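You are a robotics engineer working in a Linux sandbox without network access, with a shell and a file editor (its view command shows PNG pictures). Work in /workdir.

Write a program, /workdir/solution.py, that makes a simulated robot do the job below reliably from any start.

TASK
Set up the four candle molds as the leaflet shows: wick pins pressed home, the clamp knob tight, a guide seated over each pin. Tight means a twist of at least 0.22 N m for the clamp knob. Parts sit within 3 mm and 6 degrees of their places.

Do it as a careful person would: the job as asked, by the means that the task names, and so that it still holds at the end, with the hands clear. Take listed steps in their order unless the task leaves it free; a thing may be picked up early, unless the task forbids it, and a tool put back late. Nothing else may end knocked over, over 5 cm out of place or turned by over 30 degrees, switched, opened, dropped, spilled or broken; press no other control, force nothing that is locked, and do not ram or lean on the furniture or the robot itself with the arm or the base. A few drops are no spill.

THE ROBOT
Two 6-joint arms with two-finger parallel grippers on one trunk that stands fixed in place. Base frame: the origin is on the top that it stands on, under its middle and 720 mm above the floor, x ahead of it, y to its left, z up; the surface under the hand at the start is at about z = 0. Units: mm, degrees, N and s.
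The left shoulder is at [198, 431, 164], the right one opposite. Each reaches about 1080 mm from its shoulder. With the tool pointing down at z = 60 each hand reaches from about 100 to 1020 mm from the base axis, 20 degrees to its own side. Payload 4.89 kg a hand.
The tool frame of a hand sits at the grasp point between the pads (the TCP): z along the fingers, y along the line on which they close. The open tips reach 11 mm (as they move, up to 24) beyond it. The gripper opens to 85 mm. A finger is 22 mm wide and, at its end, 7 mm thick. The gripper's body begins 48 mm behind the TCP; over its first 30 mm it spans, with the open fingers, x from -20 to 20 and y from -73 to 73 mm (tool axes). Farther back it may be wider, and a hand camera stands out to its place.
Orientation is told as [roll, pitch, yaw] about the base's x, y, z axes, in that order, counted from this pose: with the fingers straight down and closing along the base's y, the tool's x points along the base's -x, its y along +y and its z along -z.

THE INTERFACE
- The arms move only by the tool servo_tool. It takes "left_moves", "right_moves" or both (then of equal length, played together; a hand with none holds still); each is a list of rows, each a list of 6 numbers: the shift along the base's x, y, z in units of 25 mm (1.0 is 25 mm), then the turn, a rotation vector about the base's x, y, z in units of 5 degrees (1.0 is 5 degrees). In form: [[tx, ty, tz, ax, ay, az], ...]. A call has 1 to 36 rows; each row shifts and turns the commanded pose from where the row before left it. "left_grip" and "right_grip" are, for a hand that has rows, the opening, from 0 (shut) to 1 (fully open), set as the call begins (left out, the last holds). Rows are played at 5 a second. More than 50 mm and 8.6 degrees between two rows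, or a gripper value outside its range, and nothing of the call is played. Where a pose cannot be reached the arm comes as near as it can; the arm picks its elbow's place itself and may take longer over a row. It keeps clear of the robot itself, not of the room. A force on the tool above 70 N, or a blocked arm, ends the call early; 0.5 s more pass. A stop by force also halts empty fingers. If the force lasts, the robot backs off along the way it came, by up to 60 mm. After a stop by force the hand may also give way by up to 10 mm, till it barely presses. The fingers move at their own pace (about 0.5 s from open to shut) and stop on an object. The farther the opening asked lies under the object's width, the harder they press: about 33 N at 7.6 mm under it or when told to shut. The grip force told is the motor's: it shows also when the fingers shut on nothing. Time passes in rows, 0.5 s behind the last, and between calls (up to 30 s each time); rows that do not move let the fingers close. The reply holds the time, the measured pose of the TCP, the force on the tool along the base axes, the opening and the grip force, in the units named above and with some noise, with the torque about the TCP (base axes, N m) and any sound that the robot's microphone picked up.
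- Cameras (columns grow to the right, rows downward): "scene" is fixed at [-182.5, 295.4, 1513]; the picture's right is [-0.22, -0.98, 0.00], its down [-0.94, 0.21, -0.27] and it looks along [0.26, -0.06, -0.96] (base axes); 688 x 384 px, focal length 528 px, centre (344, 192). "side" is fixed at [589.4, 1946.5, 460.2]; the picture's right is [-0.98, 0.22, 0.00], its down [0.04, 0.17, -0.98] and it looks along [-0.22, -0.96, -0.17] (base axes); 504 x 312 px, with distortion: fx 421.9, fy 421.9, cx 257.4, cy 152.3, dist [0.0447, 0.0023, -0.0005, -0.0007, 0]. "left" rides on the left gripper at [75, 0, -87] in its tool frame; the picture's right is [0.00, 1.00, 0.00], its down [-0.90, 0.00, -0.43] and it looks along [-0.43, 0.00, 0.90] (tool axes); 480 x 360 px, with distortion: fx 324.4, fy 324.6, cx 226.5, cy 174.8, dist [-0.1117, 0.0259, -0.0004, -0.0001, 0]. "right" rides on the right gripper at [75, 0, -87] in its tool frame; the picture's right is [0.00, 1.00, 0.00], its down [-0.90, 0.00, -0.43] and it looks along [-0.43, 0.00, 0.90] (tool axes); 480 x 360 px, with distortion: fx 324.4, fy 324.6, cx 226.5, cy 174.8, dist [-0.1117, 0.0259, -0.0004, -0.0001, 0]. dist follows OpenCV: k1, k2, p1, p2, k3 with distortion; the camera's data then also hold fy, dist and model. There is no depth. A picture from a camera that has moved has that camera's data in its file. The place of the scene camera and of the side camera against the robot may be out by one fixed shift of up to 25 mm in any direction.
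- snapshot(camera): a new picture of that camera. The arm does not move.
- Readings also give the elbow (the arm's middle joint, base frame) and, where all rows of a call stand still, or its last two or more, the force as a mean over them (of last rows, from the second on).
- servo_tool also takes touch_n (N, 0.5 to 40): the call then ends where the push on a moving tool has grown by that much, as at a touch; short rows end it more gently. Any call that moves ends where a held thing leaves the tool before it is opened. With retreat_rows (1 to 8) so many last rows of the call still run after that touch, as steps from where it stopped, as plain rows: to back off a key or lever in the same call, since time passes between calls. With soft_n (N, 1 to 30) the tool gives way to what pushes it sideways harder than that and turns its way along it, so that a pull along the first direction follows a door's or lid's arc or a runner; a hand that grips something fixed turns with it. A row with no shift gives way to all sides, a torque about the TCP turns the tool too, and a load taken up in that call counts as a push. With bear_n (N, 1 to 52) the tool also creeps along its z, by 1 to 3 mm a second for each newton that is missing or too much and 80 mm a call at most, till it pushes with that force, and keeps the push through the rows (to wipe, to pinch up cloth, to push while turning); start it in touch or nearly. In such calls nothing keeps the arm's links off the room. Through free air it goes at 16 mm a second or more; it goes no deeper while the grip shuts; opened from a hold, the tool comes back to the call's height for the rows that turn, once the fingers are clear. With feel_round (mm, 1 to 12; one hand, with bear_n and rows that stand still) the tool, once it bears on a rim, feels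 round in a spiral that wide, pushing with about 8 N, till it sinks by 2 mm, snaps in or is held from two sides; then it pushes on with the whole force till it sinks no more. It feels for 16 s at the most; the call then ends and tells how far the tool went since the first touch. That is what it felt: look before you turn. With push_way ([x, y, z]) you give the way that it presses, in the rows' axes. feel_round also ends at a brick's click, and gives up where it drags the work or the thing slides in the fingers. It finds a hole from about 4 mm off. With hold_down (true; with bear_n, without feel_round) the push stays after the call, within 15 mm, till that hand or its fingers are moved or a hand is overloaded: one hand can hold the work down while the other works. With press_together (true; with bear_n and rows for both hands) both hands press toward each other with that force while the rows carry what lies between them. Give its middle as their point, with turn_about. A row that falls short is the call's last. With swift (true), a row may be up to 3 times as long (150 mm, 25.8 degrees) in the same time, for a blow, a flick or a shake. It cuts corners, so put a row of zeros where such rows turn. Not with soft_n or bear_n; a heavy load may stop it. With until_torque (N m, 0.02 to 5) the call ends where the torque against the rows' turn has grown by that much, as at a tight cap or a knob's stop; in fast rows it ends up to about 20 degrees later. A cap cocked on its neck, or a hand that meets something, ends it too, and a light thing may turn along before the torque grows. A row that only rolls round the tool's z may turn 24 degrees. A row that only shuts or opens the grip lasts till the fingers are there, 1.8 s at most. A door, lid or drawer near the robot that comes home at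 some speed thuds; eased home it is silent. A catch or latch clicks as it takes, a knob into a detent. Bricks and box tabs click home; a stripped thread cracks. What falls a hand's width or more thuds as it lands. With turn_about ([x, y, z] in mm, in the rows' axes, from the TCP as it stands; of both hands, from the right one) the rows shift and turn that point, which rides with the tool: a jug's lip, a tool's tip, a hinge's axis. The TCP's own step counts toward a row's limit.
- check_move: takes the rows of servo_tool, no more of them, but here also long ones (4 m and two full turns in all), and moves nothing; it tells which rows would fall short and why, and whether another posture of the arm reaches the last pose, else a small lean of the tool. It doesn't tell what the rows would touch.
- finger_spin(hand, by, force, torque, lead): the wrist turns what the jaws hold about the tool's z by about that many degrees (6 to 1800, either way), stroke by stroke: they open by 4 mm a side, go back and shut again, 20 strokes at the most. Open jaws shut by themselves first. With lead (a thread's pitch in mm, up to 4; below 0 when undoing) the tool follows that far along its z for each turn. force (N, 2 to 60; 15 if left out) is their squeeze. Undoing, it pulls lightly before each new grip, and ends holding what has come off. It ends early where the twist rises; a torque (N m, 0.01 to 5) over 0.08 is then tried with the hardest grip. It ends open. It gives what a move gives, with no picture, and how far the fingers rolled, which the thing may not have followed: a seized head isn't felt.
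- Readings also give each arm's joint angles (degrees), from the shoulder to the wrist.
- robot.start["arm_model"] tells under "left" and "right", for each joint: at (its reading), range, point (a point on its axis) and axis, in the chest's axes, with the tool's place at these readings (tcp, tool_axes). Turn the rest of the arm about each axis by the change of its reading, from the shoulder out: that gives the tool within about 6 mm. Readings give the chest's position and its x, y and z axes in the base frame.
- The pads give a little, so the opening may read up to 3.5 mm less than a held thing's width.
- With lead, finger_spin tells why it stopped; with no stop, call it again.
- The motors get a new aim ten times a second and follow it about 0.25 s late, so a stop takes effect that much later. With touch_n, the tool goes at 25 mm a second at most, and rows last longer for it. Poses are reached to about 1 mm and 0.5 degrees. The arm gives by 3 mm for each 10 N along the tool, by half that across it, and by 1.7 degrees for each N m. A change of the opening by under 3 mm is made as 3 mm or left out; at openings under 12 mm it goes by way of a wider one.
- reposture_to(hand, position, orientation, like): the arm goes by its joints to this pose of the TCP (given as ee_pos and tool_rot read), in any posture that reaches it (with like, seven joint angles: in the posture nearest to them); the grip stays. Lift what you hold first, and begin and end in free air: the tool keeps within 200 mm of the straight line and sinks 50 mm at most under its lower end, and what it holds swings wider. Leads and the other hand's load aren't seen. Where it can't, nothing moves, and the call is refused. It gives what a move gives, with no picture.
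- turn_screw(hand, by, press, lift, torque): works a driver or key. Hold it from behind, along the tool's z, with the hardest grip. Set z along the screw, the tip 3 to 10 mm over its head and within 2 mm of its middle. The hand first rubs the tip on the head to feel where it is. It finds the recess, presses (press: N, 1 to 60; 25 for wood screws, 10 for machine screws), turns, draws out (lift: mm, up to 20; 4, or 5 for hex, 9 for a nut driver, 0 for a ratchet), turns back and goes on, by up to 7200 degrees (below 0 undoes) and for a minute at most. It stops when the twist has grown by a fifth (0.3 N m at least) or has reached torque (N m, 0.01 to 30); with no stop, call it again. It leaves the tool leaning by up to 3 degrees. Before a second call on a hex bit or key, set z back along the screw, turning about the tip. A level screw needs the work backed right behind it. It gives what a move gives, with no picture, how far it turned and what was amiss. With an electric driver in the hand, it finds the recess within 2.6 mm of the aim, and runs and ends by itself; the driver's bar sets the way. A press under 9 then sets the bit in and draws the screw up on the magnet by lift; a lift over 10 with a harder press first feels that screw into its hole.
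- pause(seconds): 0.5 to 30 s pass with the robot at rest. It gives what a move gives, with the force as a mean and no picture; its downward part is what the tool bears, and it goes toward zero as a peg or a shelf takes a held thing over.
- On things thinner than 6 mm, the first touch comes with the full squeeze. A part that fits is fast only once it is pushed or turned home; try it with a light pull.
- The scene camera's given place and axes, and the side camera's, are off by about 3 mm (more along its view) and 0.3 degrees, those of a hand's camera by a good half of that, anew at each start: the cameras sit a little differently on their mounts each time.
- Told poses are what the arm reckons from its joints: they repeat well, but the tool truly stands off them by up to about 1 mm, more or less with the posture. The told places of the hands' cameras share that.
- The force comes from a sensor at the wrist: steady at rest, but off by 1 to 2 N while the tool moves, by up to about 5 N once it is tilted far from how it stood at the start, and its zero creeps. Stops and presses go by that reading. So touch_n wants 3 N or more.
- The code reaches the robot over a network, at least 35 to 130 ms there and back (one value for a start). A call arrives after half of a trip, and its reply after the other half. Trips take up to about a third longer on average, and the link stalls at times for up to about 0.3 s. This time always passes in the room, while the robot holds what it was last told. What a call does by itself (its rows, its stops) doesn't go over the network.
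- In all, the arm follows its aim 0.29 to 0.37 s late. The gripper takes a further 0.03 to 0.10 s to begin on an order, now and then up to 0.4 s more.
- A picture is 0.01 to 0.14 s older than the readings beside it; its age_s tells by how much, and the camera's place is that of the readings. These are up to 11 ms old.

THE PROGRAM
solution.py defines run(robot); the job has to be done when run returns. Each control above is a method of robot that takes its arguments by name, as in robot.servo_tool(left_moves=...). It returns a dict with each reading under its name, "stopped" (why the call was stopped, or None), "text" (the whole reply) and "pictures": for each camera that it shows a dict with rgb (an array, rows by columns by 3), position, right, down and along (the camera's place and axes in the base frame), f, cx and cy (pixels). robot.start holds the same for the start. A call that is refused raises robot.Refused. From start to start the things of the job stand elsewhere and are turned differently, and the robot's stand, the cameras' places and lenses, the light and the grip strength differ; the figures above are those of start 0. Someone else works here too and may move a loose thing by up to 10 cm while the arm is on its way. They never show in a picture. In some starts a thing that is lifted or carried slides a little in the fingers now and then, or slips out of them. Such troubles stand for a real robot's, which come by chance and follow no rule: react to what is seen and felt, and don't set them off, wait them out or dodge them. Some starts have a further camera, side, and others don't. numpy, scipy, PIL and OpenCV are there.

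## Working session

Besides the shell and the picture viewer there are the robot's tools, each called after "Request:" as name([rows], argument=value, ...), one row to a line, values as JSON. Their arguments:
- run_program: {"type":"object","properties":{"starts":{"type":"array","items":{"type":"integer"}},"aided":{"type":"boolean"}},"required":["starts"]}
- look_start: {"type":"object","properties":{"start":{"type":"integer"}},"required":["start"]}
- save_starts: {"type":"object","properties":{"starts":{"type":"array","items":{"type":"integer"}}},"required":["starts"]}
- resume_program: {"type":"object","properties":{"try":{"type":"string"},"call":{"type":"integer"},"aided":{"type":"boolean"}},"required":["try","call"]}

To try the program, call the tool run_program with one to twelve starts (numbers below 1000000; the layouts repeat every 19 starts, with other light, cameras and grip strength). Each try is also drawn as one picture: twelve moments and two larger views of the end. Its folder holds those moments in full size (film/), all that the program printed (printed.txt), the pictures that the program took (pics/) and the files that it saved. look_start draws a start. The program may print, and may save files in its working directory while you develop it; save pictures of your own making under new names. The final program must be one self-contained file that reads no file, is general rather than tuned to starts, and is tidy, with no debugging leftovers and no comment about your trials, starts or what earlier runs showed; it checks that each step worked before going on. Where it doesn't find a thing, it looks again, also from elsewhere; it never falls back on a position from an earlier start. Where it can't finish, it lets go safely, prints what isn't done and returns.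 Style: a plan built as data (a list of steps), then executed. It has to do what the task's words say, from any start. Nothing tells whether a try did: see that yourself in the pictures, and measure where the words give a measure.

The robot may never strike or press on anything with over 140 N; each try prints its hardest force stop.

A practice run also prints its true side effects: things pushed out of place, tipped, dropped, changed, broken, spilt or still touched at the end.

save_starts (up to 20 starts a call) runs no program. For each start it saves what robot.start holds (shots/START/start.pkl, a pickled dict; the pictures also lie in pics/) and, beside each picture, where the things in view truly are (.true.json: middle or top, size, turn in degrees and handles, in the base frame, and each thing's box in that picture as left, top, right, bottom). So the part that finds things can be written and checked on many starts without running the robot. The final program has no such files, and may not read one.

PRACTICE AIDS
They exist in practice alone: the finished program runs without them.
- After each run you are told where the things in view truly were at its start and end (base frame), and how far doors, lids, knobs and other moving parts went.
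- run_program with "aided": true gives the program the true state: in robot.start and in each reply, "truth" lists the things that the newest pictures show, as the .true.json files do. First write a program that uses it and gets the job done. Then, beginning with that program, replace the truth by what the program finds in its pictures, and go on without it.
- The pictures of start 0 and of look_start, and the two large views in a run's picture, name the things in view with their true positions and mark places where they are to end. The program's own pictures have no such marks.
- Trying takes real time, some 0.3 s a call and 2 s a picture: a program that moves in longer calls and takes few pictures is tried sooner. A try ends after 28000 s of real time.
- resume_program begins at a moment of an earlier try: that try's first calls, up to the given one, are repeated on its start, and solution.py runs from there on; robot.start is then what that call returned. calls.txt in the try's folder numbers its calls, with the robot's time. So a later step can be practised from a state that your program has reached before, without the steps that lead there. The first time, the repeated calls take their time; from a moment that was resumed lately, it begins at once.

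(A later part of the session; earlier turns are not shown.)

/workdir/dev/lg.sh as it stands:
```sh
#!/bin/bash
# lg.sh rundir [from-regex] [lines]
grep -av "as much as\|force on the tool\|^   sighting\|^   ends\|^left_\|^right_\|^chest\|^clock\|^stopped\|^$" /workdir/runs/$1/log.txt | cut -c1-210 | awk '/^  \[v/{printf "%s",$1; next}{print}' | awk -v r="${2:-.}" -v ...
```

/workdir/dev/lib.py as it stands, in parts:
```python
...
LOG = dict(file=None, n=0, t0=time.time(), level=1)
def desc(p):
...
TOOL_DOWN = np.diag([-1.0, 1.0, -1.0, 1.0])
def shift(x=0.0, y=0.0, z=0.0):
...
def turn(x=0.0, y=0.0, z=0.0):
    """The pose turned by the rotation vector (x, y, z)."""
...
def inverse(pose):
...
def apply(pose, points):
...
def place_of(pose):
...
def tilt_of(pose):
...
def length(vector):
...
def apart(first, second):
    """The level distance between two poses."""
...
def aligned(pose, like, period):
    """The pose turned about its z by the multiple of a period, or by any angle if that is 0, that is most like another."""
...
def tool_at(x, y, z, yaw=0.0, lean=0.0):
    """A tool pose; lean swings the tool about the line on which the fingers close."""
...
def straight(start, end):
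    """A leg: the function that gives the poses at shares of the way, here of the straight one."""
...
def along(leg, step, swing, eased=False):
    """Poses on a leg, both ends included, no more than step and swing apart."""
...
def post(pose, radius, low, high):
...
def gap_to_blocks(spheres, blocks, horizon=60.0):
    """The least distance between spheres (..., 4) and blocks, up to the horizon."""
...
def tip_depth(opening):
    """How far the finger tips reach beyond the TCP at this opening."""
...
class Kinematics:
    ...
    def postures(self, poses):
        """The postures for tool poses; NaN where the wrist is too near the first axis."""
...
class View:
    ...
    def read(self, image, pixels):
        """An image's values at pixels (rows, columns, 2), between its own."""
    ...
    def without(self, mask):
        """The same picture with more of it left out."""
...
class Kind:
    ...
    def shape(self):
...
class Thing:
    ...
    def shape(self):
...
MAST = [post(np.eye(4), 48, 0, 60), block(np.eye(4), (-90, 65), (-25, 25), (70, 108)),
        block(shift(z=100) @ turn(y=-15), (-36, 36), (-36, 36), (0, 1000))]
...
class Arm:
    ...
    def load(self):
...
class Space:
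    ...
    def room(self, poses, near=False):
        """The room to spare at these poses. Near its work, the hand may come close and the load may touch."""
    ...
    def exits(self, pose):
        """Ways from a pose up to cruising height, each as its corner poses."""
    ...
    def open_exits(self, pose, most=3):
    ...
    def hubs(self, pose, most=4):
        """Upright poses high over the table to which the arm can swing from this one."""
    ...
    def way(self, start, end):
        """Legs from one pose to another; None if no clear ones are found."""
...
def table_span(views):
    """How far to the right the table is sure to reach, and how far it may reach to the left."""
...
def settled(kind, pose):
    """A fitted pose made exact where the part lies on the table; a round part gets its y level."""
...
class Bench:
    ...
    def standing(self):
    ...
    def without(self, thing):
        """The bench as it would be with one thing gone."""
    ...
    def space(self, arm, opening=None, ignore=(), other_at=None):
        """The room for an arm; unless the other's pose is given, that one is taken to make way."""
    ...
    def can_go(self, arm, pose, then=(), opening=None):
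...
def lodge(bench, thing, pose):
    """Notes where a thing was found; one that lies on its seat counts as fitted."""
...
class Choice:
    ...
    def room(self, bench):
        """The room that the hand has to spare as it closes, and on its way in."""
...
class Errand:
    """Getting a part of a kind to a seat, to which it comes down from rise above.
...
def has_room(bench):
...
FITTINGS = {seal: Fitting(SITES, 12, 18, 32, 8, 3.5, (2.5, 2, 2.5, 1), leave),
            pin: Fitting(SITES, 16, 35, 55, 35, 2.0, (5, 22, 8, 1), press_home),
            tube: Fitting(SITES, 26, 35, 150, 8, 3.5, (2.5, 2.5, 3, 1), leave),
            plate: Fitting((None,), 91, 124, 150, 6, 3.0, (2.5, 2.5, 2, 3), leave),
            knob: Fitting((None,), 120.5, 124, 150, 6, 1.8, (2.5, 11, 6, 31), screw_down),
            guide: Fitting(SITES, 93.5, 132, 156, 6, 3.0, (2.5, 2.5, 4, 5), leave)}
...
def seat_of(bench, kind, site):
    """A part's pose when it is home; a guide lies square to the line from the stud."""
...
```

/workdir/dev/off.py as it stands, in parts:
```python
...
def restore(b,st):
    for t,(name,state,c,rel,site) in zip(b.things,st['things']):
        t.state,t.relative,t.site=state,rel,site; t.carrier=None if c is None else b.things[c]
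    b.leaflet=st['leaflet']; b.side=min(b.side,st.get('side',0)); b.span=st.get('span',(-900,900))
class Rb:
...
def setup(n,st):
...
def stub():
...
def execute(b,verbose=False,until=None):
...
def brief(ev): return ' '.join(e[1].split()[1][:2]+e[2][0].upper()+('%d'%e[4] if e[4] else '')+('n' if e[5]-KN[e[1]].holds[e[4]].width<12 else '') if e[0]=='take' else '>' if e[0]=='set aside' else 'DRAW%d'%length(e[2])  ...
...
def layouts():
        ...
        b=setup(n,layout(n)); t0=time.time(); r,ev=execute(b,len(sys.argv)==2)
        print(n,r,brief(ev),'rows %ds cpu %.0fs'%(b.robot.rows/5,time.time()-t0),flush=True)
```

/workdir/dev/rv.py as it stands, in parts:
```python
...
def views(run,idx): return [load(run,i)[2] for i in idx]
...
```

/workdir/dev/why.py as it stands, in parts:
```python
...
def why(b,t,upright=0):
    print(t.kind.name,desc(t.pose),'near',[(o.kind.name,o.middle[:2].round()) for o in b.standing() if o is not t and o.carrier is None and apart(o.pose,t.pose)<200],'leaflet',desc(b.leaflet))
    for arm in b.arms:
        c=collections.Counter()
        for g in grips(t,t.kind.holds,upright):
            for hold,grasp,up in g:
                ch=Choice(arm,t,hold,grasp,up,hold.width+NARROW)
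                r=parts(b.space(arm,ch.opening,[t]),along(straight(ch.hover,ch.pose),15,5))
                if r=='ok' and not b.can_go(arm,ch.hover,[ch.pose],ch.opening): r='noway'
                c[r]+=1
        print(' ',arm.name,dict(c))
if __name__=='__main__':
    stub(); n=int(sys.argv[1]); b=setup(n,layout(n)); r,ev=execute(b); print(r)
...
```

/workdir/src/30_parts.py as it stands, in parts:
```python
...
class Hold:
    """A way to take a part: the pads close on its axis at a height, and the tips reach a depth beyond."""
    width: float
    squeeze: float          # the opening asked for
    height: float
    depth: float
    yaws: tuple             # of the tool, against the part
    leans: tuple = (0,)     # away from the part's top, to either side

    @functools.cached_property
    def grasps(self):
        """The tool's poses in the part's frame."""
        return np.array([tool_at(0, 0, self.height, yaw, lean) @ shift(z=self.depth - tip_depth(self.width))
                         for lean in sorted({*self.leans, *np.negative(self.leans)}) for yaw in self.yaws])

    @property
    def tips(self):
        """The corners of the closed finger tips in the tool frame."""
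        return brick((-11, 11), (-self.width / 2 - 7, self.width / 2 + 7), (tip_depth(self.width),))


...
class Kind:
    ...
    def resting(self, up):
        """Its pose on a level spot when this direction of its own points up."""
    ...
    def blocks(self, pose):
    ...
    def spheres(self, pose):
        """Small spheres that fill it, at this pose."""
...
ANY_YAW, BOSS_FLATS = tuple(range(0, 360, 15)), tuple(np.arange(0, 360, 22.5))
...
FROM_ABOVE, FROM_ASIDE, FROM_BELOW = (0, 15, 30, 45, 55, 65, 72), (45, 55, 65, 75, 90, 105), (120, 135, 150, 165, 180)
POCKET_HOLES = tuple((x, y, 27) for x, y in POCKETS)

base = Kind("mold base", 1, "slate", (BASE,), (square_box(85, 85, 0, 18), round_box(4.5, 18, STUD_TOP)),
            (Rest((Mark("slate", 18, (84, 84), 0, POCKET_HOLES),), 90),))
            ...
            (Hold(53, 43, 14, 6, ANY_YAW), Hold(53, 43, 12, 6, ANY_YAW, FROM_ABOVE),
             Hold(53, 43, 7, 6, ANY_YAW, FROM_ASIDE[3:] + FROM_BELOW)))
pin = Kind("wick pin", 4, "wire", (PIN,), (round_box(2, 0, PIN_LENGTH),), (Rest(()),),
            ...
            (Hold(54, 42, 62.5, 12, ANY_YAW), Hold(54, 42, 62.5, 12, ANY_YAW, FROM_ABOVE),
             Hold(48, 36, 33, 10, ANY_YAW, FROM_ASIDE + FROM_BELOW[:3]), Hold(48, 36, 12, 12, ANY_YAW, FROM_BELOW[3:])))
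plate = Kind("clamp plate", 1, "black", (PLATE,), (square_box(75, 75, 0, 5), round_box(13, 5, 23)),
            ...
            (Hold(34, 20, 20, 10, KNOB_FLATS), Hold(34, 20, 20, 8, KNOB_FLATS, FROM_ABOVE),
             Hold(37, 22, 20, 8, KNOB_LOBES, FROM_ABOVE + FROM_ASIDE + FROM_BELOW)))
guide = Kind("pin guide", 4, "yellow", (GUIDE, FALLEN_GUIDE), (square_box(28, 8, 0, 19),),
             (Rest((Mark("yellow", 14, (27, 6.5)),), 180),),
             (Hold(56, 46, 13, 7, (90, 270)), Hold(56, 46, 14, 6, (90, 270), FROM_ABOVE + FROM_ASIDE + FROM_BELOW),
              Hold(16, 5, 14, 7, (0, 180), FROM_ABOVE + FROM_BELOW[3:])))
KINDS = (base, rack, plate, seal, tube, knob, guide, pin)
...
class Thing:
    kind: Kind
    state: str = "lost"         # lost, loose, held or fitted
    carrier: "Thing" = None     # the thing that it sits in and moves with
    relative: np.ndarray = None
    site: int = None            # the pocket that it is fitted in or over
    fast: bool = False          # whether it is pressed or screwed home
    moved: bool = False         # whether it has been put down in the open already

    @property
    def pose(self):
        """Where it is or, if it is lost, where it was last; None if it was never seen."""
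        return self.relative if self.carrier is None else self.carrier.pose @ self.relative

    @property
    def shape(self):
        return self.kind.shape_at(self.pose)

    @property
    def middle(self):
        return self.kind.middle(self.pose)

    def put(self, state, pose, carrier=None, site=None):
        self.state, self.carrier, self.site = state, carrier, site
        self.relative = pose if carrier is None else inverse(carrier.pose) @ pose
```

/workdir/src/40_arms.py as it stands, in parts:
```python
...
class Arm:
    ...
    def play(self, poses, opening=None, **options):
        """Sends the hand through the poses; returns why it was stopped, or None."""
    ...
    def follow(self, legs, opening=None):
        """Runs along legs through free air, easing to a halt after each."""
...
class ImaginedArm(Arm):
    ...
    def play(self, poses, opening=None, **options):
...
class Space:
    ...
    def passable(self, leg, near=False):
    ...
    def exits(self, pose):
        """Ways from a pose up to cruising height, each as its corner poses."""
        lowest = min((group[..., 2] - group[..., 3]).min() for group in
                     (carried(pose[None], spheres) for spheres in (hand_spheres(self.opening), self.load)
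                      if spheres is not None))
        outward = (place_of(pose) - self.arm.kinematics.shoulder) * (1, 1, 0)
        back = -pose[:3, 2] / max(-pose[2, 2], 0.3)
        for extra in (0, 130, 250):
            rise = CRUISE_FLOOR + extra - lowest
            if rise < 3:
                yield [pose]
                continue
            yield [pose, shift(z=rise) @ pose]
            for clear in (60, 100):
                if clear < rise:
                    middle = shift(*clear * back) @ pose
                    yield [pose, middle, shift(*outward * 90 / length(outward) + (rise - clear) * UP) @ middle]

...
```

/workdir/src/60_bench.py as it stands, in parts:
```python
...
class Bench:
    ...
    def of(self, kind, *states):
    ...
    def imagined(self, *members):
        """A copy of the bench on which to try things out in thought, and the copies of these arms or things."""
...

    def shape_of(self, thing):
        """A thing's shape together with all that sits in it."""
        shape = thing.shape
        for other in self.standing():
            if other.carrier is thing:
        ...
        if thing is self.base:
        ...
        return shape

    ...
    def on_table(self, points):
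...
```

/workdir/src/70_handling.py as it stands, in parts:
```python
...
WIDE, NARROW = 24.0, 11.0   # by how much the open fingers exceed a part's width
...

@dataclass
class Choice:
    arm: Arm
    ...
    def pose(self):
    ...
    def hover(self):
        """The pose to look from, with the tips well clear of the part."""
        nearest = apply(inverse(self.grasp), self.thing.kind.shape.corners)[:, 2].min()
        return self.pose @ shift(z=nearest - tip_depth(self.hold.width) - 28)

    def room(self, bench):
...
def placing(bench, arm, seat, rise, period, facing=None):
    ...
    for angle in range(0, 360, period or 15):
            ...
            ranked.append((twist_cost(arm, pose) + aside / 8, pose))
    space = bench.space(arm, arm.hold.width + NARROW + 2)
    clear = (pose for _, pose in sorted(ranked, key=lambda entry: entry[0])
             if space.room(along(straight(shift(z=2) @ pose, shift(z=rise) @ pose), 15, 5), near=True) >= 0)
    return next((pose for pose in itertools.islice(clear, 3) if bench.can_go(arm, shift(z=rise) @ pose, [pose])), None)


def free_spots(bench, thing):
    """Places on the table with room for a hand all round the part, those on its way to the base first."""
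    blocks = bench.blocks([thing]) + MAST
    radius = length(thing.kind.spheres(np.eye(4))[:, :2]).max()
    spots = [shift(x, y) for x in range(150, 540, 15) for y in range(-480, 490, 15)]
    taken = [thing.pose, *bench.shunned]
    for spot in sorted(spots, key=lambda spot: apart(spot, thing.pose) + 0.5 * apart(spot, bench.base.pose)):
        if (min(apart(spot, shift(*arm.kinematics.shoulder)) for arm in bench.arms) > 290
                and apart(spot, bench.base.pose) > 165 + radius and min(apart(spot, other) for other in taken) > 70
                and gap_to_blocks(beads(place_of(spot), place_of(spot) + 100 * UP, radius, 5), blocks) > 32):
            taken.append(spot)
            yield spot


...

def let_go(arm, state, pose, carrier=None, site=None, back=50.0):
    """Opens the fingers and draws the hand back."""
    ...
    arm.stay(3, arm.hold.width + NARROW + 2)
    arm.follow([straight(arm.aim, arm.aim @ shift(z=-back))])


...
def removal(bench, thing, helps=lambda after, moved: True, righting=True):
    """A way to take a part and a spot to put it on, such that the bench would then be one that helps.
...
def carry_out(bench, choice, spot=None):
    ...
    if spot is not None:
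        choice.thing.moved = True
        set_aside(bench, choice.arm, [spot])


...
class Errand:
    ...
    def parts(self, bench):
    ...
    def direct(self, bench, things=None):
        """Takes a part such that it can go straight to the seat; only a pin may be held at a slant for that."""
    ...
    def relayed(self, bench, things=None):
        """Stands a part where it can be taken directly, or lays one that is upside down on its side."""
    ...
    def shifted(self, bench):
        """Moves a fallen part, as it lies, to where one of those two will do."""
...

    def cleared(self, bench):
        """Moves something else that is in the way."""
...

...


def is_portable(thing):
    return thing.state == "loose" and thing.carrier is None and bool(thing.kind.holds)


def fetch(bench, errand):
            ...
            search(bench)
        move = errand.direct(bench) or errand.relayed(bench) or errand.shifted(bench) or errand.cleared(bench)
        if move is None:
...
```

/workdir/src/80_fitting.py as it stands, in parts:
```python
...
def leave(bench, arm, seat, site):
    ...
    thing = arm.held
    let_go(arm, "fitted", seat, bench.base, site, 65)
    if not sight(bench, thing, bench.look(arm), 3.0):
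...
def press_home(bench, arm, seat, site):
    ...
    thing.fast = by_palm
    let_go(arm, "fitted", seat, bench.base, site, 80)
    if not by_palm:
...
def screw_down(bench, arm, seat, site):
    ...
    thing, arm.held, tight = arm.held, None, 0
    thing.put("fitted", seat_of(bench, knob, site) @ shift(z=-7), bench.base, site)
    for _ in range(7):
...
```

```bash
cd /workdir; dev/lg.sh 028_start33 "stand mold tube 3" 150 | grep -v "sighting\|backed"
```

```text
== stand mold tube 3 626 real 607 cpu 20
take mold tube left (291.1 392.4 70.6 | 0.0 0.0 -75.0) 0 78.0 [0. 0. 1.] 604.2
[v053  sight mold tube (-0.1 -0.3 0.0 | 0.0 0.0 0.0) 0.81 1.0
[v054  sight mold tube (-0.0 -0.1 0.0 | 0.0 0.0 0.0) 0.82 1.0
  closed 52.4 36.7 [-0.06 -0.01  0.72] (290.6 391.7 70.9 | -0.1 0.0 -74.9)
   stop left stopped in row 9 (left hand): the held thing left the tool; the commanded pose is now the  42.5 (289.9 391.1 221.5 | 0.0 0.0 -74.9) [ 0.1  0.1 -0.5] 657.5
   SOUND ['heard: thud'] 657.5
!! stand mold tube 3: the mold tube has left the left hand
== find what is lost 658 real 635 cpu 21
  examine [290. 391. 188.]
[v055[v056[v057  sight mold tube (0.0 5.0 0.1 | 2.2 0.0 -0.1) 0.2 1.0
  sight mold tube (0.0 0.0 -0.0 | 0.0 0.0 0.0) 0.0 1.0
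  sight mold tube (0.0 0.0 -0.0 | 0.0 0.0 0.0) 0.0 1.0
!! the mold tube is not where it should be
   fit mold tube (187.4 472.9 23.7 | -86.5 8.9 179.7) 87 0.8 1.0 384 True
   fit mold tube (187.4 472.9 23.7 | -85.7 -35.7 176.6) 87 0.8 1.0 382 True
   fit mold tube (187.4 472.9 23.7 | 0.2 86.5 -90.7) 87 0.79 1.0 383 True
   fit mold tube (187.4 472.9 23.6 | 86.0 29.1 -2.9) 87 0.79 1.0 386 True
   fit mold tube (246.3 291.9 24.3 | -0.0 87.1 -18.5) 87 0.74 1.0 410 True
  found mold tube (187.4 472.9 24.0 | 0.0 -86.5 89.1) 87
   fit mold tube (246.3 291.9 24.3 | -0.0 87.1 -18.5) 87 0.74 1.0 410 True
   fit mold tube (246.3 291.9 24.3 | -87.0 16.7 -107.6) 87 0.74 1.0 406 True
   fit mold tube (246.3 291.9 24.3 | -85.5 -49.7 -112.0) 87 0.73 1.0 409 True
   fit mold tube (246.3 291.9 24.3 | -87.0 11.5 -107.9) 87 0.73 1.0 411 True
   fit mold tube (246.3 291.9 24.3 | 81.9 -68.8 79.1) 87 0.72 1.0 407 True
  found mold tube (246.3 291.9 24.3 | 0.0 -87.1 161.5) 87
== stand mold tube 3 673 real 651 cpu 25
take mold tube left (310.2 269.0 33.3 | 19.8 40.2 -4.6) 1 78.0 [0. 0. 1.] 673.3
[v058  sight mold tube (-0.0 -0.1 0.2 | 0.0 -0.0 0.0) 0.76 1.0
[v059  sight mold tube (-0.0 -0.0 0.2 | 0.1 -0.0 0.0) 0.64 1.0
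  closed 54.1 40.7 [ 0.21 -1.47  0.57] (310.2 269.0 32.8 | 19.7 40.0 -4.7)
set aside (285.0 225.0 -0.1 | 0.0 0.0 -165.0) (280.4 222.3 67.7 | 0.1 -45.3 29.9)
   stop left stopped in row 3 (left hand): the held thing left the tool; the commanded pose is now the  41.5 (310.0 269.4 85.2 | 19.9 40.0 -4.7) [ 0.3 -1.4 -0.8] 701.2
!! stand mold tube 3: the mold tube has left the left hand
== find what is lost 701 real 669 cpu 27
  examine [282. 280.  79.]
   fit mold tube (256.0 296.6 24.5 | -81.3 -69.6 -115.8) 87 0.76 1.0 502 True
   fit mold tube (256.0 296.6 24.5 | -44.6 -85.8 -153.0) 87 0.75 1.0 502 True
   fit mold tube (256.0 296.6 24.4 | -0.1 87.0 -17.9) 87 0.75 1.0 499 True
   fit mold tube (256.0 296.6 24.5 | 78.9 -74.2 83.0) 87 0.75 1.0 502 True
   fit mold tube (256.0 296.6 24.5 | -84.8 55.0 -103.4) 87 0.75 1.0 499 True
  found mold tube (256.0 296.6 24.5 | -0.0 -87.0 162.3) 87
== stand mold tube 3 743 real 699 cpu 30
take mold tube left (321.0 277.4 33.6 | -19.8 40.2 -31.6) 1 78.0 [0. 0. 1.] 729.5
[v064  sight mold tube (-0.0 -0.4 0.3 | -0.3 -0.0 -0.0) 0.75 1.0
[v065  sight mold tube (-0.0 -0.1 0.1 | -0.2 -0.0 -0.0) 0.57 1.0
  closed 54.1 41.1 [ 0.07 -0.81 -0.38] (321.8 277.5 33.8 | -20.0 40.1 -32.3)
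set aside (285.0 225.0 -0.1 | 0.0 0.0 -135.0) (279.9 221.9 68.4 | 0.2 -45.0 29.7)
  put at (285.5 224.8 0.6 | 0.1 0.1 -135.1)
take mold tube left (285.5 224.8 70.6 | 0.0 0.0 74.9) 0 78.0 [0. 0. 1.] 804.1
[v066  sight mold tube (-1.1 -0.4 0.0 | 0.0 0.0 -0.0) 0.8 1.0
[v067  sight mold tube (0.3 -0.1 0.0 | 0.0 0.0 -0.0) 0.82 1.0
  closed 52.7 39.6 [ 0.07 -0.64  0.47] (286.3 225.7 71.5 | -0.1 0.2 75.0)
[v068  in hand (-0.3 0.0 0.0 | 0.0 0.0 -0.0) 0.59 52.7
  sight mold base (0.3 -0.6 0.0 | 0.0 0.0 -0.1) 0.88 0.51
  lowered 0.1 True [-0.1  0.1] [ 0.1 -0.1  1.2] 52.7
[v069  sight mold tube (0.4 -0.2 0.0 | 0.0 0.0 -0.0) 0.86 0.97
== stand mold tube 4 843 real 779 cpu 32
take pin guide right (471.6 -78.8 25.7 | 0.0 0.0 -44.1) 0 80.0 [0. 0. 1.] 756.6
[v070  sight pin guide (0.8 -0.2 0.0 | 0.0 0.0 0.3) 0.97 1.0
[v071  sight pin guide (-0.1 0.3 0.0 | 0.0 0.0 -0.1) 0.92 1.0
  closed 56.1 34.3 [ 0.62 -0.52  0.8 ] (472.6 -78.0 25.9 | 0.1 0.0 -43.6)
set aside (420.0 -135.0 0.0 | 0.0 0.0 45.0) (420.2 -135.3 25.9 | 0.1 0.0 -44.7)
   stop right stopped in row 13 (right hand): the held thing left the tool; the commanded pose is now th 46.2 (420.6 -135.0 117.6 | 0.0 0.4 -44.6) [ 0.9 -0.2 -0.1] 880.3
   SOUND ['heard: thud'] 880.3
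!! stand mold tube 4: the pin guide has left the right hand
== find what is lost 880 real 810 cpu 40
  examine [ 420. -135.  101.]
[v072[v073[v074[v075  sight clamp knob (-1.4 -2.1 0.0 | 0.0 0.0 -0.1) 0.71 0.8
   fit pin guide (361.2 -139.5 19.6 | 179.8 -0.1 97.7) 180 0.93 1.0 189 True
   fit pin guide (361.2 -139.5 19.6 | 180.0 -0.1 97.7) 180 0.93 1.0 189 True
   fit pin guide (361.2 -139.5 19.6 | 180.0 -0.2 97.7) 180 0.93 1.0 189 True
   fit pin guide (361.2 -139.5 19.6 | 180.0 -0.1 97.8) 180 0.92 1.0 189 True
   fit pin guide (361.2 -139.5 19.6 | -179.9 0.1 -82.2) 180 0.92 1.0 189 True
  found pin guide (361.2 -139.5 19.6 | 179.8 -0.1 97.7) 180
== stand mold tube 4 926 real 842 cpu 43
take pin guide right (131.2 -139.4 25.7 | 0.0 0.0 -17.1) 0 80.0 [0. 0. 1.] 925.8
[v076  sight pin guide (-0.7 -0.1 0.0 | 0.0 0.0 0.3) 0.96 1.0
[v077  sight pin guide (-0.0 -0.4 0.0 | 0.0 0.0 -0.1) 0.91 1.0
  closed 56.1 34.4 [ 0.49 -0.58  0.63] (131.3 -140.3 25.9 | -0.5 0.1 -16.8)
set aside (315.0 -225.0 0.0 | 0.0 0.0 45.0) (315.0 -224.7 25.9 | -0.5 0.1 -45.0)
  put at (315.1 -225.1 -0.2 | -0.1 -0.0 45.2)
take clamp knob right (435.9 -266.3 33.2 | 0.0 0.0 -63.4) 0 58.0 [0. 0. 1.] 976.0
[v078  sight clamp knob (0.6 0.5 0.0 | 0.0 0.0 -0.9) 0.85 1.0
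[v079  sight clamp knob (0.2 -0.2 0.0 | 0.0 0.0 0.3) 0.83 1.0
  closed 34.3 41.3 [ 0.59 -0.36  0.84] (436.7 -266.1 33.2 | 0.3 0.2 -64.0)
set aside (420.0 -195.0 0.0 | -0.0 0.0 -0.0) (419.9 -195.1 33.2 | 0.3 0.2 -60.0)
  put at (420.7 -194.3 0.0 | 0.2 -0.3 -0.2)
take pin guide right (438.0 -331.9 25.7 | 0.0 0.0 -131.3) 0 80.0 [0. 0. 1.] 1014.1
[v080  sight pin guide (-0.2 0.9 0.0 | 0.0 0.0 0.1) 0.96 1.0
[v081  sight pin guide (-0.2 0.0 0.0 | 0.0 0.0 -0.2) 0.9 1.0
  closed 56.1 35.4 [ 0.52 -0.52  0.54] (438.2 -333.3 25.4 | -0.5 -0.1 -131.3)
set aside (390.0 -270.0 -0.0 | 0.0 0.0 150.0) (390.2 -270.1 25.4 | -0.5 -0.1 -120.0)
  put at (390.0 -270.2 -0.0 | 0.0 0.0 150.0)
take pin guide right (583.9 -339.1 31.4 | 0.0 0.0 28.5) 2 27.0 [0. 0. 1.] 1062.6
[v082  sight pin guide (-1.7 -0.0 0.0 | 0.0 0.0 -0.1) 0.98 1.0
[v083  sight pin guide (0.1 0.1 0.0 | 0.0 0.0 0.0) 0.9 1.0
  closed 16.0 41.0 [ 0.31 -0.36  0.38] (582.4 -339.9 31.8 | 0.1 0.0 28.2)
set aside (510.0 -345.0 0.0 | 0.0 0.0 30.0) (510.0 -345.1 31.8 | 0.1 0.0 29.7)
  put at (510.5 -344.8 -0.0 | 0.0 0.0 30.0)
take clamp plate right (282.0 -482.4 39.4 | 0.0 15.0 3.0) 1 48.0 [0. 0. 1.] 1107.6
[v084  sight clamp plate (-0.6 -0.2 0.0 | 0.0 0.0 0.0) 1.0 0.86
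[v085  sight clamp plate (0.1 -0.1 0.0 | 0.0 0.0 -0.0) 0.95 0.65
  closed 25.8 40.7 [-0.62 -0.19  0.42] (282.6 -483.4 38.9 | 0.2 14.9 3.3)
set aside (360.0 -435.0 0.0 | 0.0 0.0 60.0) (365.4 -433.7 38.9 | 0.2 14.9 15.3)
  put at (360.4 -434.9 0.1 | -0.1 -0.1 60.2)
!! stand mold tube 4: no mold tube can be brought to its place
== stand mold tube 4 1154 real 1046 cpu 86
!! stand mold tube 4: no mold tube can be brought to its place
== stand mold tube 4 1154 real 1053 cpu 92
!! stand mold tube 4: no mold tube can be brought to its place
== stand mold tube 4 1154 real 1059 cpu 98
!! stand mold tube 4: no mold tube can be brought to its place
== stand mold tube 4 1154 real 1065 cpu 104
!! stand mold tube 4: no mold tube can be brought to its place
!! Not done: stand mold tube 4; lay on the clamp plate; put on the clamp knob; tighten the clamp knob; seat pin guide 1; seat pin guide 2; seat pin guide 3; seat pin guide 4; look the molds over
```

```bash
cd /workdir; cat dev/layouts.py | head -20; ls shots/14 shots/14/pics; python3 -c "
import json
for c in ('scene',):
  d=json.load(open('shots/14/pics/000_%s.true.json'%c)); d=d if isinstance(d,list) else d.get('things',d)
  for t in d: print(str(t)[:230])
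" | awk '!s[$2$3]++'; ls runs | tr '\n' ' '
```

```text
# detections from the saved surveys -> dev/layouts.pkl
from sd import *
import lib
class Rb:
    offline=True
    def __init__(s,n): s.start=pickle.load(open(f'/workdir/shots/{n}/start.pkl','rb'))
out={}
for n in [0,1,2,3,4,5,6,7,8,9,14]:
    d=pickle.load(open(glob.glob(f'/workdir/runs/02*_start{n}/survey.pkl')[0],'rb'))
    b=Bench(Rb(n)); vs=[]; tr={}
    for o in d:
        a=b.arms[o['name']=='right']; a.pose=o['tool']; a.opening=85; ot=b.other(a)
        ot.body=lambda pose,o=o:o['other'][None]
        b.robot.snapshot=lambda camera,o=o:dict(pictures={camera:o['picture']})
        vs.append(b.look(a))
        for t in o['truth']: tr[(t['name'],tuple(t['centre']))]=t
    t0=time.time(); b.leaflet=leaflet_pose(vs); t1=time.time(); take_stock(b,vs,KINDS)
    errs=[]
    for t in b.things:
        if t.state=='loose' and t.kind is not pin:
shots/14:
pics
start.pkl

shots/14/pics:
000_left.json
000_left.png
000_left.true.json
000_right.json
000_right.png
000_right.true.json
000_scene.json
000_scene.png
000_scene.true.json
000_side.json
000_side.png
000_side.true.json
{'name': 'mold base', 'centre': [275.0, 0.0, 62.0], 'size': [170.0, 170.0, 124.0], 'yaw': -90.0, 'tilt': 0, 'foot_top_z': [0.0, 124.0], 'box': [300, 160, 362, 221]}
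{'name': 'rubber seal', 'centre': [445.0, 99.0, 12.0], 'size': [54.0, 54.0, 23.0], 'yaw': 20.0, 'tilt': 0, 'foot_top_z': [0.0, 23.0], 'box': [289, 124, 308, 143]}
{'name': 'mold tube', 'centre': [365.0, -231.0, 38.0], 'size': [54.0, 54.0, 75.0], 'yaw': -96.0, 'tilt': 0, 'foot_top_z': [0.0, 75.0], 'box': [404, 145, 425, 169]}
{'name': 'pin guide', 'centre': [582.0, -341.0, 10.0], 'size': [56.0, 16.0, 19.0], 'yaw': -151.0, 'tilt': 0, 'foot_top_z': [0.0, 19.0], 'box': [442, 81, 455, 100]}
{'name': 'clamp plate', 'centre': [276.0, -484.0, 12.0], 'size': [150.0, 150.0, 23.0], 'yaw': 48.0, 'tilt': 0, 'foot_top_z': [0.0, 23.0], 'box': [465, 156, 540, 224]}
{'name': 'wick pin', 'centre': [229.0, -145.0, 63.0], 'size': [4.0, 4.0, 115.0], 'yaw': -93.0, 'tilt': 1, 'foot_top_z': [5.0, 120.0]}
002_start1 003_start1 004_start1 005_start8 006_start8 007_start8 008_start6 009_start8 010_start8 011_start8 012_start8 013_start8 014_start8 015_start8 016_start8 017_start8 018_start8 019_start8 020_start0 020_start1 020_start2 020_start3 020_start4 020_start5 020_start6 020_start7 020_start8 020_start9 021_start14 022_start0 023_start10 023_start11 023_start12 023_start7 024_start10 024_start11 024_start12 024_start7 025_start10 025_start12 025_start7 026_start20 026_start21 026_start22 026_start23 026_start24 026_start25 026_start27 026_start28 026_start32 026_start34 026_start35 026_start36 027_start8 028_start21 028_start27 028_start33 
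```

```bash
cd /workdir/dev; cat > layouts.py <<'E'
# states after the survey of the newest runs -> dev/layouts.pkl
from rv import *
lib.LOG['level']=0
out=pickle.load(open('layouts.pkl','rb')); done=set()
for run in sorted((r.split('/')[-1] for r in glob.glob('../runs/*_start*')),reverse=True):
    n=int(run.split('start')[1])%19
    if n in done or run<'023': continue
    for f in sorted(glob.glob(f'../runs/{run}/v*.pkl')):
        st=pickle.load(open(f,'rb'))['state']
        if all(a['calibrated'] for a in st['arms']) and all(t[1]=='loose' for t in st['things']) and st['leaflet'] is not None:
            if 'span' not in st:
                st['span']=table_span(views(run,range(1,7))); st['side']=min(-590,st['span'][0]-60)
            out[n]=st; done.add(n); break
for n,st in out.items():
    if 'span' not in st: off={0:200,7:100}.get(n,0); st['span']=(off-700,off+700); st['side']=off-760
pickle.dump(out,open('layouts.pkl','wb')); print(sorted(done),sorted(out),{n:round(s['side']) for n,s in out.items()})
E
OMP_NUM_THREADS=1 python3 layouts.py
cd /workdir; python3 - <<'E'
p='src/30_parts.py'; s=open(p).read()
s=s.replace('''    """A way to take a part: the pads close on its axis at a height, and the tips reach a depth beyond."""''','''    """A way to take a part: the pads close toward a point at a height on its axis, the tips a depth beyond it."""''')
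s=s.replace('''    leans: tuple = (0,)     # away from the part's top, to either side
''','''    leans: tuple = (0,)     # away from the part's top, to either side
    rolls: tuple = (0,)     # a quarter turn makes the fingers close along the part's axis
''')
s=s.replace('''        return np.array([tool_at(0, 0, self.height, yaw, lean) @ shift(z=self.depth - tip_depth(self.width))
                         for lean in sorted({*self.leans, *np.negative(self.leans)}) for yaw in self.yaws])''','''        leans, reach = sorted({*self.leans, *np.negative(self.leans)}), shift(z=self.depth - tip_depth(self.width))
        return np.array([tool_at(0, 0, self.height, yaw, lean) @ turn(x=roll) @ reach
                         for lean, yaw, roll in itertools.product(leans, self.yaws, self.rolls)])''')
s=s.replace('''POCKET_HOLES = ''','''ENDWISE = (ANY_YAW, (0,), (-90, 90))
POCKET_HOLES = ''')
s=s.replace('''Hold(53, 43, 7, 6, ANY_YAW, FROM_ASIDE[3:] + FROM_BELOW)))''','''Hold(53, 43, 7, 6, ANY_YAW, FROM_ASIDE[3:] + FROM_BELOW), Hold(23, 13, 11.5, 0, *ENDWISE)))''')
s=s.replace('''Hold(48, 36, 12, 12, ANY_YAW, FROM_BELOW[3:])))''','''Hold(48, 36, 12, 12, ANY_YAW, FROM_BELOW[3:]),
             Hold(75, 63, 37.5, -8, *ENDWISE)))''')
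s=s.replace('''FROM_ABOVE + FROM_ASIDE + FROM_BELOW)))
guide''','''FROM_ABOVE + FROM_ASIDE + FROM_BELOW), Hold(26, 14, 13, 4, *ENDWISE)))
guide''')
s=s.replace('''Hold(16, 5, 14, 7, (0, 180), FROM_ABOVE + FROM_BELOW[3:])))''','''Hold(16, 5, 14, 7, (0, 180), FROM_ABOVE + FROM_BELOW[3:]), Hold(11.5, 0, 13.25, 5, (0, 180), *ENDWISE[1:])))''')
open(p,'w').write(s)

p='src/70_handling.py'; s=open(p).read()
old=s[s.index('    def cleared(self, bench):'):s.index('def is_portable')]
new='''    def next_move(self, bench):
        return self.direct(bench) or self.relayed(bench) or self.shifted(bench)

    def cleared(self, bench):
        """Moves something else that is in the way."""
        def nearness(other):
            return min([apart(other.pose, self.seat) - 80]
                       + [length(other.middle - thing.middle) for thing in self.parts(bench) if thing is not other])

        others = sorted((thing for thing in bench.standing() if is_portable(thing) and thing.kind is not self.kind),
                        key=nearness)[:6]
        if not self.next_move(bench.without(*others)):
            return None
        for other in others[::-1]:
            fewer = [thing for thing in others if thing is not other]
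            if fewer and self.next_move(bench.without(*fewer)):
                others = fewer
        for other in others:
            rest = [thing for thing in others if thing is not other]
            move = removal(bench, other, lambda after, _: self.next_move(after.without(*rest)), righting=False)
            if move:
                return move
        return None


'''
E
grep -n "without(" src/*.py | grep -v "view"
```

```text
[1, 2, 4, 5, 6, 7, 8, 9, 10, 11, 12, 13, 14, 15, 16] [0, 1, 2, 3, 4, 5, 6, 7, 8, 9, 10, 11, 12, 13, 14, 15, 16] {0: -560, 1: -750, 2: -655, 3: -760, 4: -610, 5: -590, 6: -590, 7: -600, 8: -750, 9: -590, 14: -755, 16: -835, 15: -755, 13: -655, 12: -590, 10: -840, 11: -625}
src/20_vision.py:154:    def without(self, mask):
src/60_bench.py:60:    def without(self, thing):
src/70_handling.py:316:                move = solved(bench.without(other)) and removal(bench, other, lambda after, _: solved(after), False)
```

```bash
cd /workdir; python3 - <<'E'
p='src/70_handling.py'; s=open(p).read()
old=s[s.index('    def cleared(self, bench):'):s.index('def is_portable')]
new='''    def next_move(self, bench):
        return self.direct(bench) or self.relayed(bench) or self.shifted(bench)

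    def cleared(self, bench):
        """Moves one of the other things that are in the way."""
        def nearness(other):
            return min([apart(other.pose, self.seat) - 80]
                       + [length(other.middle - thing.middle) for thing in self.parts(bench)])

        others = sorted((thing for thing in bench.standing() if is_portable(thing) and thing.kind is not self.kind),
                        key=nearness)[:6]
        if not self.next_move(bench.without(*others)):
            return None
        for other in others[::-1]:
            fewer = [thing for thing in others if thing is not other]
            if fewer and self.next_move(bench.without(*fewer)):
                others = fewer
        moves = (removal(bench, other, lambda after, _: len(others) > 1 or self.next_move(after), righting=False)
                 for other in others)
        return next(filter(None, moves), None)


'''
s=s.replace(old,new)
s=s.replace("move = errand.direct(bench) or errand.relayed(bench) or errand.shifted(bench) or errand.cleared(bench)","move = errand.next_move(bench) or errand.cleared(bench)")
s=s.replace("        choice.thing.moved = True\n","")
open(p,'w').write(s)
p='src/30_parts.py'; s=open(p).read()
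s=s.replace("    moved: bool = False         # whether it has been put down in the open already\n","")
open(p,'w').write(s)
p='src/60_bench.py'; s=open(p).read()
old=s[s.index('    def without(self, thing):'):s.index('    def shape_of')]
new='''    def without(self, *things):
        """The bench as it would be with some things gone."""
        bench, *gone = self.imagined(*things)
        bench.things = [thing for thing in bench.things if thing not in gone]
        return bench

'''
s=s.replace(old,new)
open(p,'w').write(s)
E
cd dev; ./build.sh; sed -i "s/b.side=min(b.side,st.get('side',0))/b.side=min(b.side,st.get('side',0))/" off.py
cat > fall.py <<'E'
# planner test: one part of a kind lies in an odd way somewhere between its place and the base
from off import *
import why as W, signal
UPS={seal:[(0,0,-1),(1,0,0),(0,0,1)],pin:[(1,0,0)],tube:[(0,0,-1),(1,0,0.05),(1,0,0.05),(1,0,0.05)],knob:[(0,0,-1),(0,1,0),(0,0,1)],guide:[(0,0,-1),(0,1,0),(0,1,-.17),(0,0,1)]}
LS=layouts()
def alarm(*a): raise TimeoutError
signal.signal(signal.SIGALRM,alarm)
def make(seed):
    r=np.random.default_rng(seed); n=sorted(LS)[r.integers(len(LS))]; kind=list(UPS)[seed%5]
    b=setup(n,LS[n])
    if not has_room(b): b.base.put('loose',shift(30,-15)@b.base.pose)
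    for k in (seal,pin,tube,plate,knob):
        if k is kind: break
        for t,site in zip(b.of(k),FITTINGS[k].sites): t.put('fitted',seat_of(b,k,site),b.base,site); t.fast=True
    ts=b.of(kind); t=ts[r.integers(kind.count)]; a=t.middle; up=np.array(UPS[kind][r.integers(len(UPS[kind]))],float); up/=length(up)
    for o,site in zip([o for o in ts if o is not t],FITTINGS[kind].sites): o.put('fitted',seat_of(b,kind,site),b.base,site); o.fast=True
    for _ in range(1000):
        p=a+r.uniform()**2*(b.base.middle-a)+r.normal(0,70,3); pose=shift(*p[:2])@turn(z=r.uniform(0,360))@kind.resting(up)
        if b.on_table(p) and gap_to_blocks(kind.spheres(pose),b.blocks([t])+MAST+[post(shift(60,y),80,0,200) for y in (420,-420)])>1: break
    lib.log=lambda *a,**k:None; lodge(b,t,settled(kind,pose))
    return b,t,n,kind,up,p
def case(seed,verbose=False):
    b,t,n,kind,up,p=make(seed); t0=time.process_time(); signal.alarm(150)
    try: res,ev=execute(b,verbose,lambda s:s.action in (fit_part,review) and (not s.arguments or s.arguments[0] is not kind))
    except TimeoutError: res,ev='FAIL time',[]
    signal.alarm(0)
    print(seed,n,kind.name,up.round(1),p[:2].round(),res,brief(ev),'cpu %.0f'%(time.process_time()-t0),flush=True)
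    if res!='ok' and verbose:
        for t in b.of(kind,'loose'): W.why(b,t,90*round(tilt_of(t.pose)/90))
stub()
if __name__=='__main__':
    a=[int(x) for x in sys.argv[1:]]
    for s in (range(*a) if len(a)>1 else a): case(s,len(a)==1)
E
export OMP_NUM_THREADS=1; (timeout 560 python3 fall.py 0 200 2 > /tmp/f0.txt 2>&1 & timeout 560 python3 fall.py 1 200 2 > /tmp/f1.txt 2>&1; wait); cat /tmp/f0.txt /tmp/f1.txt | wc -l; cat /tmp/f0.txt /tmp/f1.txt | awk '!/ ok /||$NF>25' | cut -c1-200
```

```text
200
34 1 pin guide [ 0.  0. -1.] [142. -52.] FAIL seat pin guide 4: no pin guide can be brought to its place guR1 > guL1 > cpu 118
54 5 pin guide [0. 1. 0.] [276. 325.] FAIL seat pin guide 4: no pin guide can be brought to its place guR3 > guR1 > cpu 39
74 3 pin guide [0. 1. 0.] [331. -33.] FAIL seat pin guide 4: no pin guide can be brought to its place  cpu 1
78 12 clamp knob [0. 1. 0.] [286. 112.] FAIL put on the clamp knob: no clamp knob can be brought to its place  cpu 1
86 16 wick pin [1. 0. 0.] [ 327. -222.] FAIL press home wick pin 4: no hand can get at the wick pin piR1n cpu 27
98 5 clamp knob [0. 0. 1.] [107. 293.] FAIL put on the clamp knob: no clamp knob can be brought to its place knL1 > cpu 142
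128 12 clamp knob [0. 1. 0.] [322. 114.] FAIL put on the clamp knob: no clamp knob can be brought to its place  cpu 1
156 16 wick pin [1. 0. 0.] [ 208. -463.] FAIL press home wick pin 4: no hand can get at the wick pin piR1 cpu 14
170 13 rubber seal [1. 0. 0.] [135. 340.] FAIL seat rubber seal 4: no rubber seal can be brought to its place  cpu 2
176 3 wick pin [1. 0. 0.] [ 163. -102.] FAIL press home wick pin 4: no hand can get at the wick pin piR1 cpu 5
11 2 wick pin [1. 0. 0.] [ 389. -139.] FAIL press home wick pin 4: no hand can get at the wick pin piR1 cpu 4
119 7 pin guide [ 0.   1.  -0.2] [ 418. -281.] FAIL seat pin guide 4: no pin guide can be brought to its place guL1 > cpu 53
129 9 pin guide [ 0.  0. -1.] [ 44. 204.] FAIL seat pin guide 4: no pin guide can be brought to its place guL1 > guL1 > guR1n > cpu 134
131 7 wick pin [1. 0. 0.] [285. -72.] FAIL press home wick pin 4: no hand can get at the wick pin piR1 cpu 4
169 15 pin guide [ 0.   1.  -0.2] [ 289. -129.] FAIL seat pin guide 4: no pin guide can be brought to its place  cpu 0
```

```bash
cd /workdir/dev; cat > why3.py <<'E'
from fall import *
for seed in map(int,sys.argv[1:]):
    b,t,n,kind,up,p=make(seed); ev=[]
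    try:
        Errand.cleared=lambda s,b:None
        res,ev=execute(b,False,lambda s:s.action in (fit_part,review) and (not s.arguments or s.arguments[0] is not kind))
    except TimeoutError: pass
    print('---',seed,res,brief(ev),[e[1:] for e in ev if e[0]=='set aside'],'base',desc(b.base.pose))
    for a in b.arms:
        sp=b.space(a,other_at=b.other(a).aim)
        print(' ',a.name,desc(a.aim@TOOL_DOWN),a.kinematics.postures(a.aim)[0].round(),a.opening,W.parts(sp,a.aim),'open',len(sp.open_exits(a.aim)),[(len(w),W.parts(sp,w[-1]),round(max(-99,sp.room(w[-1])))) for w in sp.exits(a.aim)] if not sp.open_exits(a.aim) else [len(sp.hubs(w[-1])) for w in sp.open_exits(a.aim)])
    W.why(b,t,90*max(0,round(tilt_of(t.pose)/90)-1))
E
OMP_NUM_THREADS=1 python3 why3.py 11 131 176 54 119 98 34 129 2>&1 | cut -c1-330
```

```text
Still running in the background as job /tmp/bash_jobs.1000/0cd045d1d4fb (pid 7058).
```

```bash
cat /tmp/bash_jobs.1000/0cd045d1d4fb/stdout; kill -- -$(cat /tmp/bash_jobs.1000/0cd045d1d4fb/pid); cd /workdir/dev; OMP_NUM_THREADS=1 timeout 100 python3 -u why3.py 11 131 176 2>&1 | cut -c1-330
```

```text
--- 11 FAIL press home wick pin 4: no hand can get at the wick pin piR1 [] base (308.4 125.0 0.0 | 0.0 0.0 0.2)
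  left (451.3 434.1 392.4 | 0.0 0.0 0.0) [-22. 368. 470.  -0.  -0. -22.] 85.1 ok open 3 [4, 4, 4]
  right (426.5 127.3 123.2 | 0.0 55.0 30.2) [ 41. 831.  98.  55.  -9.   6.] 17.0 ok open 0 [(2, 'joints', -99), (2, 'joints', -99), (3, 'joints', -99), (3, 'joints', -99), (2, 'joints', -99), (3, 'joints', -99), (3, 'joints', -99)]
wick pin (350.6 83.1 35.0 | 0.0 0.0 45.2) near [('mold base', array([308., 125.])), ('mold tube', array([291., 257.])), ('clamp knob', array([450.,  72.])), ('pin guide', array([178., 134.]))] leaflet (546.8 196.1 0.0 | -0.0 27.7 3.4)
```

```bash
cd /workdir; python3 - <<'E'
p='src/70_handling.py'; s=open(p).read()
s=s.replace('''        """The pose to look from, with the tips well clear of the part."""
        nearest = apply(inverse(self.grasp), self.thing.kind.shape.corners)[:, 2].min()
        return self.pose @ shift(z=nearest - tip_depth(self.hold.width) - 28)
''','''        return self.pose @ step_back(self.thing.kind, self.hold, inverse(self.grasp))
''')
s=s.replace('''@dataclass
class Choice:''','''def step_back(kind, hold, grip):
    """The move along the tool that brings the tips well clear of a part that sits so in the fingers."""
    return shift(z=apply(grip, kind.shape.corners)[:, 2].min() - tip_depth(hold.width) - 28)


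@dataclass
class Choice:''')
old=s[s.index('    space = bench.space(arm, arm.hold.width + NARROW + 2)\n'):s.index('def free_spots')]
new='''    space = bench.space(arm, arm.hold.width + NARROW + 2)
    clear = (pose for _, pose in sorted(ranked, key=lambda entry: entry[0])
             if space.room(along(straight(shift(z=2) @ pose, shift(z=rise) @ pose), 15, 5), near=True) >= 0
             and can_leave(bench, arm, pose))
    return next((pose for pose in itertools.islice(clear, 3) if bench.can_go(arm, shift(z=rise) @ pose, [pose])), None)


def can_leave(bench, arm, pose):
    """Whether the hand could get away after letting go at a pose."""
    after, hand = bench.imagined(arm)
    hand.play([pose])
    thing = hand.held
    let_go(hand, "loose", pose @ hand.grip)
    return (after.space(hand, ignore=[thing]).passable(straight(shift(z=2) @ pose, hand.aim), near=True)
            and bool(after.space(hand).open_exits(hand.aim, 1)))


'''
s=s.replace(old,new)
s=s.replace('''def let_go(arm, state, pose, carrier=None, site=None, back=50.0):''','''def let_go(arm, state, pose, carrier=None, site=None):''')
s=s.replace('''arm.follow([straight(arm.aim, arm.aim @ shift(z=-back))])''','''arm.follow([straight(arm.aim, arm.aim @ step_back(thing.kind, arm.hold, arm.grip))])''')
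open(p,'w').write(s)
p='src/80_fitting.py'; s=open(p).read()
s=s.replace("bench.base, site, 65)","bench.base, site)").replace("bench.base, site, 80)","bench.base, site)")
open(p,'w').write(s)
p='src/40_arms.py'; s=open(p).read()
s=s.replace('''            yield [pose, shift(z=rise) @ pose]
''','''            yield [pose, shift(z=rise) @ pose]
            if pose[2, 2] > -0.95:
                yield [pose, shift(z=rise) @ aligned(shift(*place_of(pose)) @ TOOL_DOWN, pose, 0)]
''')
open(p,'w').write(s)
E
cd dev; ./build.sh; sed -i 's/    W.why(b,t,90.*/    if kind is not pin: W.why(b,t,90*max(0,round(tilt_of(t.pose)\/90)-1))/' why3.py; sed -i "s/if r=='ok' and not b.can_go/if r=='ok' and c['ok']+c['noway']<6 and not b.can_go/" why.py;  export OMP_NUM_THREADS=1; (timeout 300 python3 -u why3.py 11 131 176 54 119 86 > /tmp/f0.txt 2>&1 & timeout 300 python3 -u why3.py 98 34 129 156 > /tmp/f1.txt 2>&1 ; wait); cat /tmp/f0.txt /tmp/f1.txt | awk '/^---/{p=/FAIL/; print} p&&!/^---/' | cut -c1-330
```

```text
--- 11 ok piR1 piL [] base (308.4 125.0 0.0 | 0.0 0.0 0.2)
--- 131 ok piR1 piL [] base (234.4 191.5 0.0 | 0.0 0.0 5.8)
--- 176 ok piR1 piL [] base (275.2 107.8 0.0 | 0.0 0.0 3.4)
--- 54 ok guR3 > guR1 > guL [('(369.2 392.5 8.0 | 90.0 0.0 -75.0)', '(356.4 389.0 27.5 | -0.0 0.0 -75.0)'), ('(450.0 105.0 0.0 | 0.0 0.0 15.0)', '(445.7 120.9 20.3 | 0.0 65.0 105.0)')] base (274.1 201.0 0.0 | 0.0 0.0 0.1)
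--- 119 ok guL1 > guR [('(390.0 -210.0 0.0 | 0.0 0.0 -15.0)', '(394.3 -193.8 20.3 | 0.0 65.0 75.0)')] base (234.4 191.5 0.0 | 0.0 0.0 5.8)
--- 86 ok piR1n piR [] base (216.5 -88.8 0.0 | 0.0 0.0 88.5)
--- 98 ok knL1 > knL [('(150.0 60.0 0.0 | 0.0 0.0 90.0)', '(150.0 49.2 30.8 | 0.0 45.0 -90.0)')] base (274.1 201.0 0.0 | 0.0 0.0 0.1)
--- 34 ok guR1 > guL1 > guL [('(188.3 -6.7 8.0 | 90.0 0.0 135.0)', '(185.0 -10.0 23.7 | 0.0 -45.0 45.0)'), ('(225.0 60.0 0.0 | 0.0 0.0 150.0)', '(216.8 45.7 20.3 | 0.0 65.0 -120.0)')] base (392.9 -41.4 0.0 | 0.0 0.0 19.5)
--- 129 ok guL1 > guL1 > guL1 > guL [('(150.0 45.0 19.0 | -180.0 0.0 -180.0)', '(150.0 41.5 23.8 | -0.0 15.0 -90.0)'), ('(189.5 -105.0 8.0 | -90.0 0.0 90.0)', '(194.2 -105.0 23.7 | 0.0 -45.0 180.0)'), ('(150.0 45.0 0.0 | 0.0 0.0 15.0)', '(154.2 29.5 18.5 | 0.0 72.0 -75.0)')] base (274.8 200.9 0.0 | 0.0 0.0 -0.1)
--- 156 ok piR1 piR [] base (216.5 -88.8 0.0 | 0.0 0.0 88.5)
```

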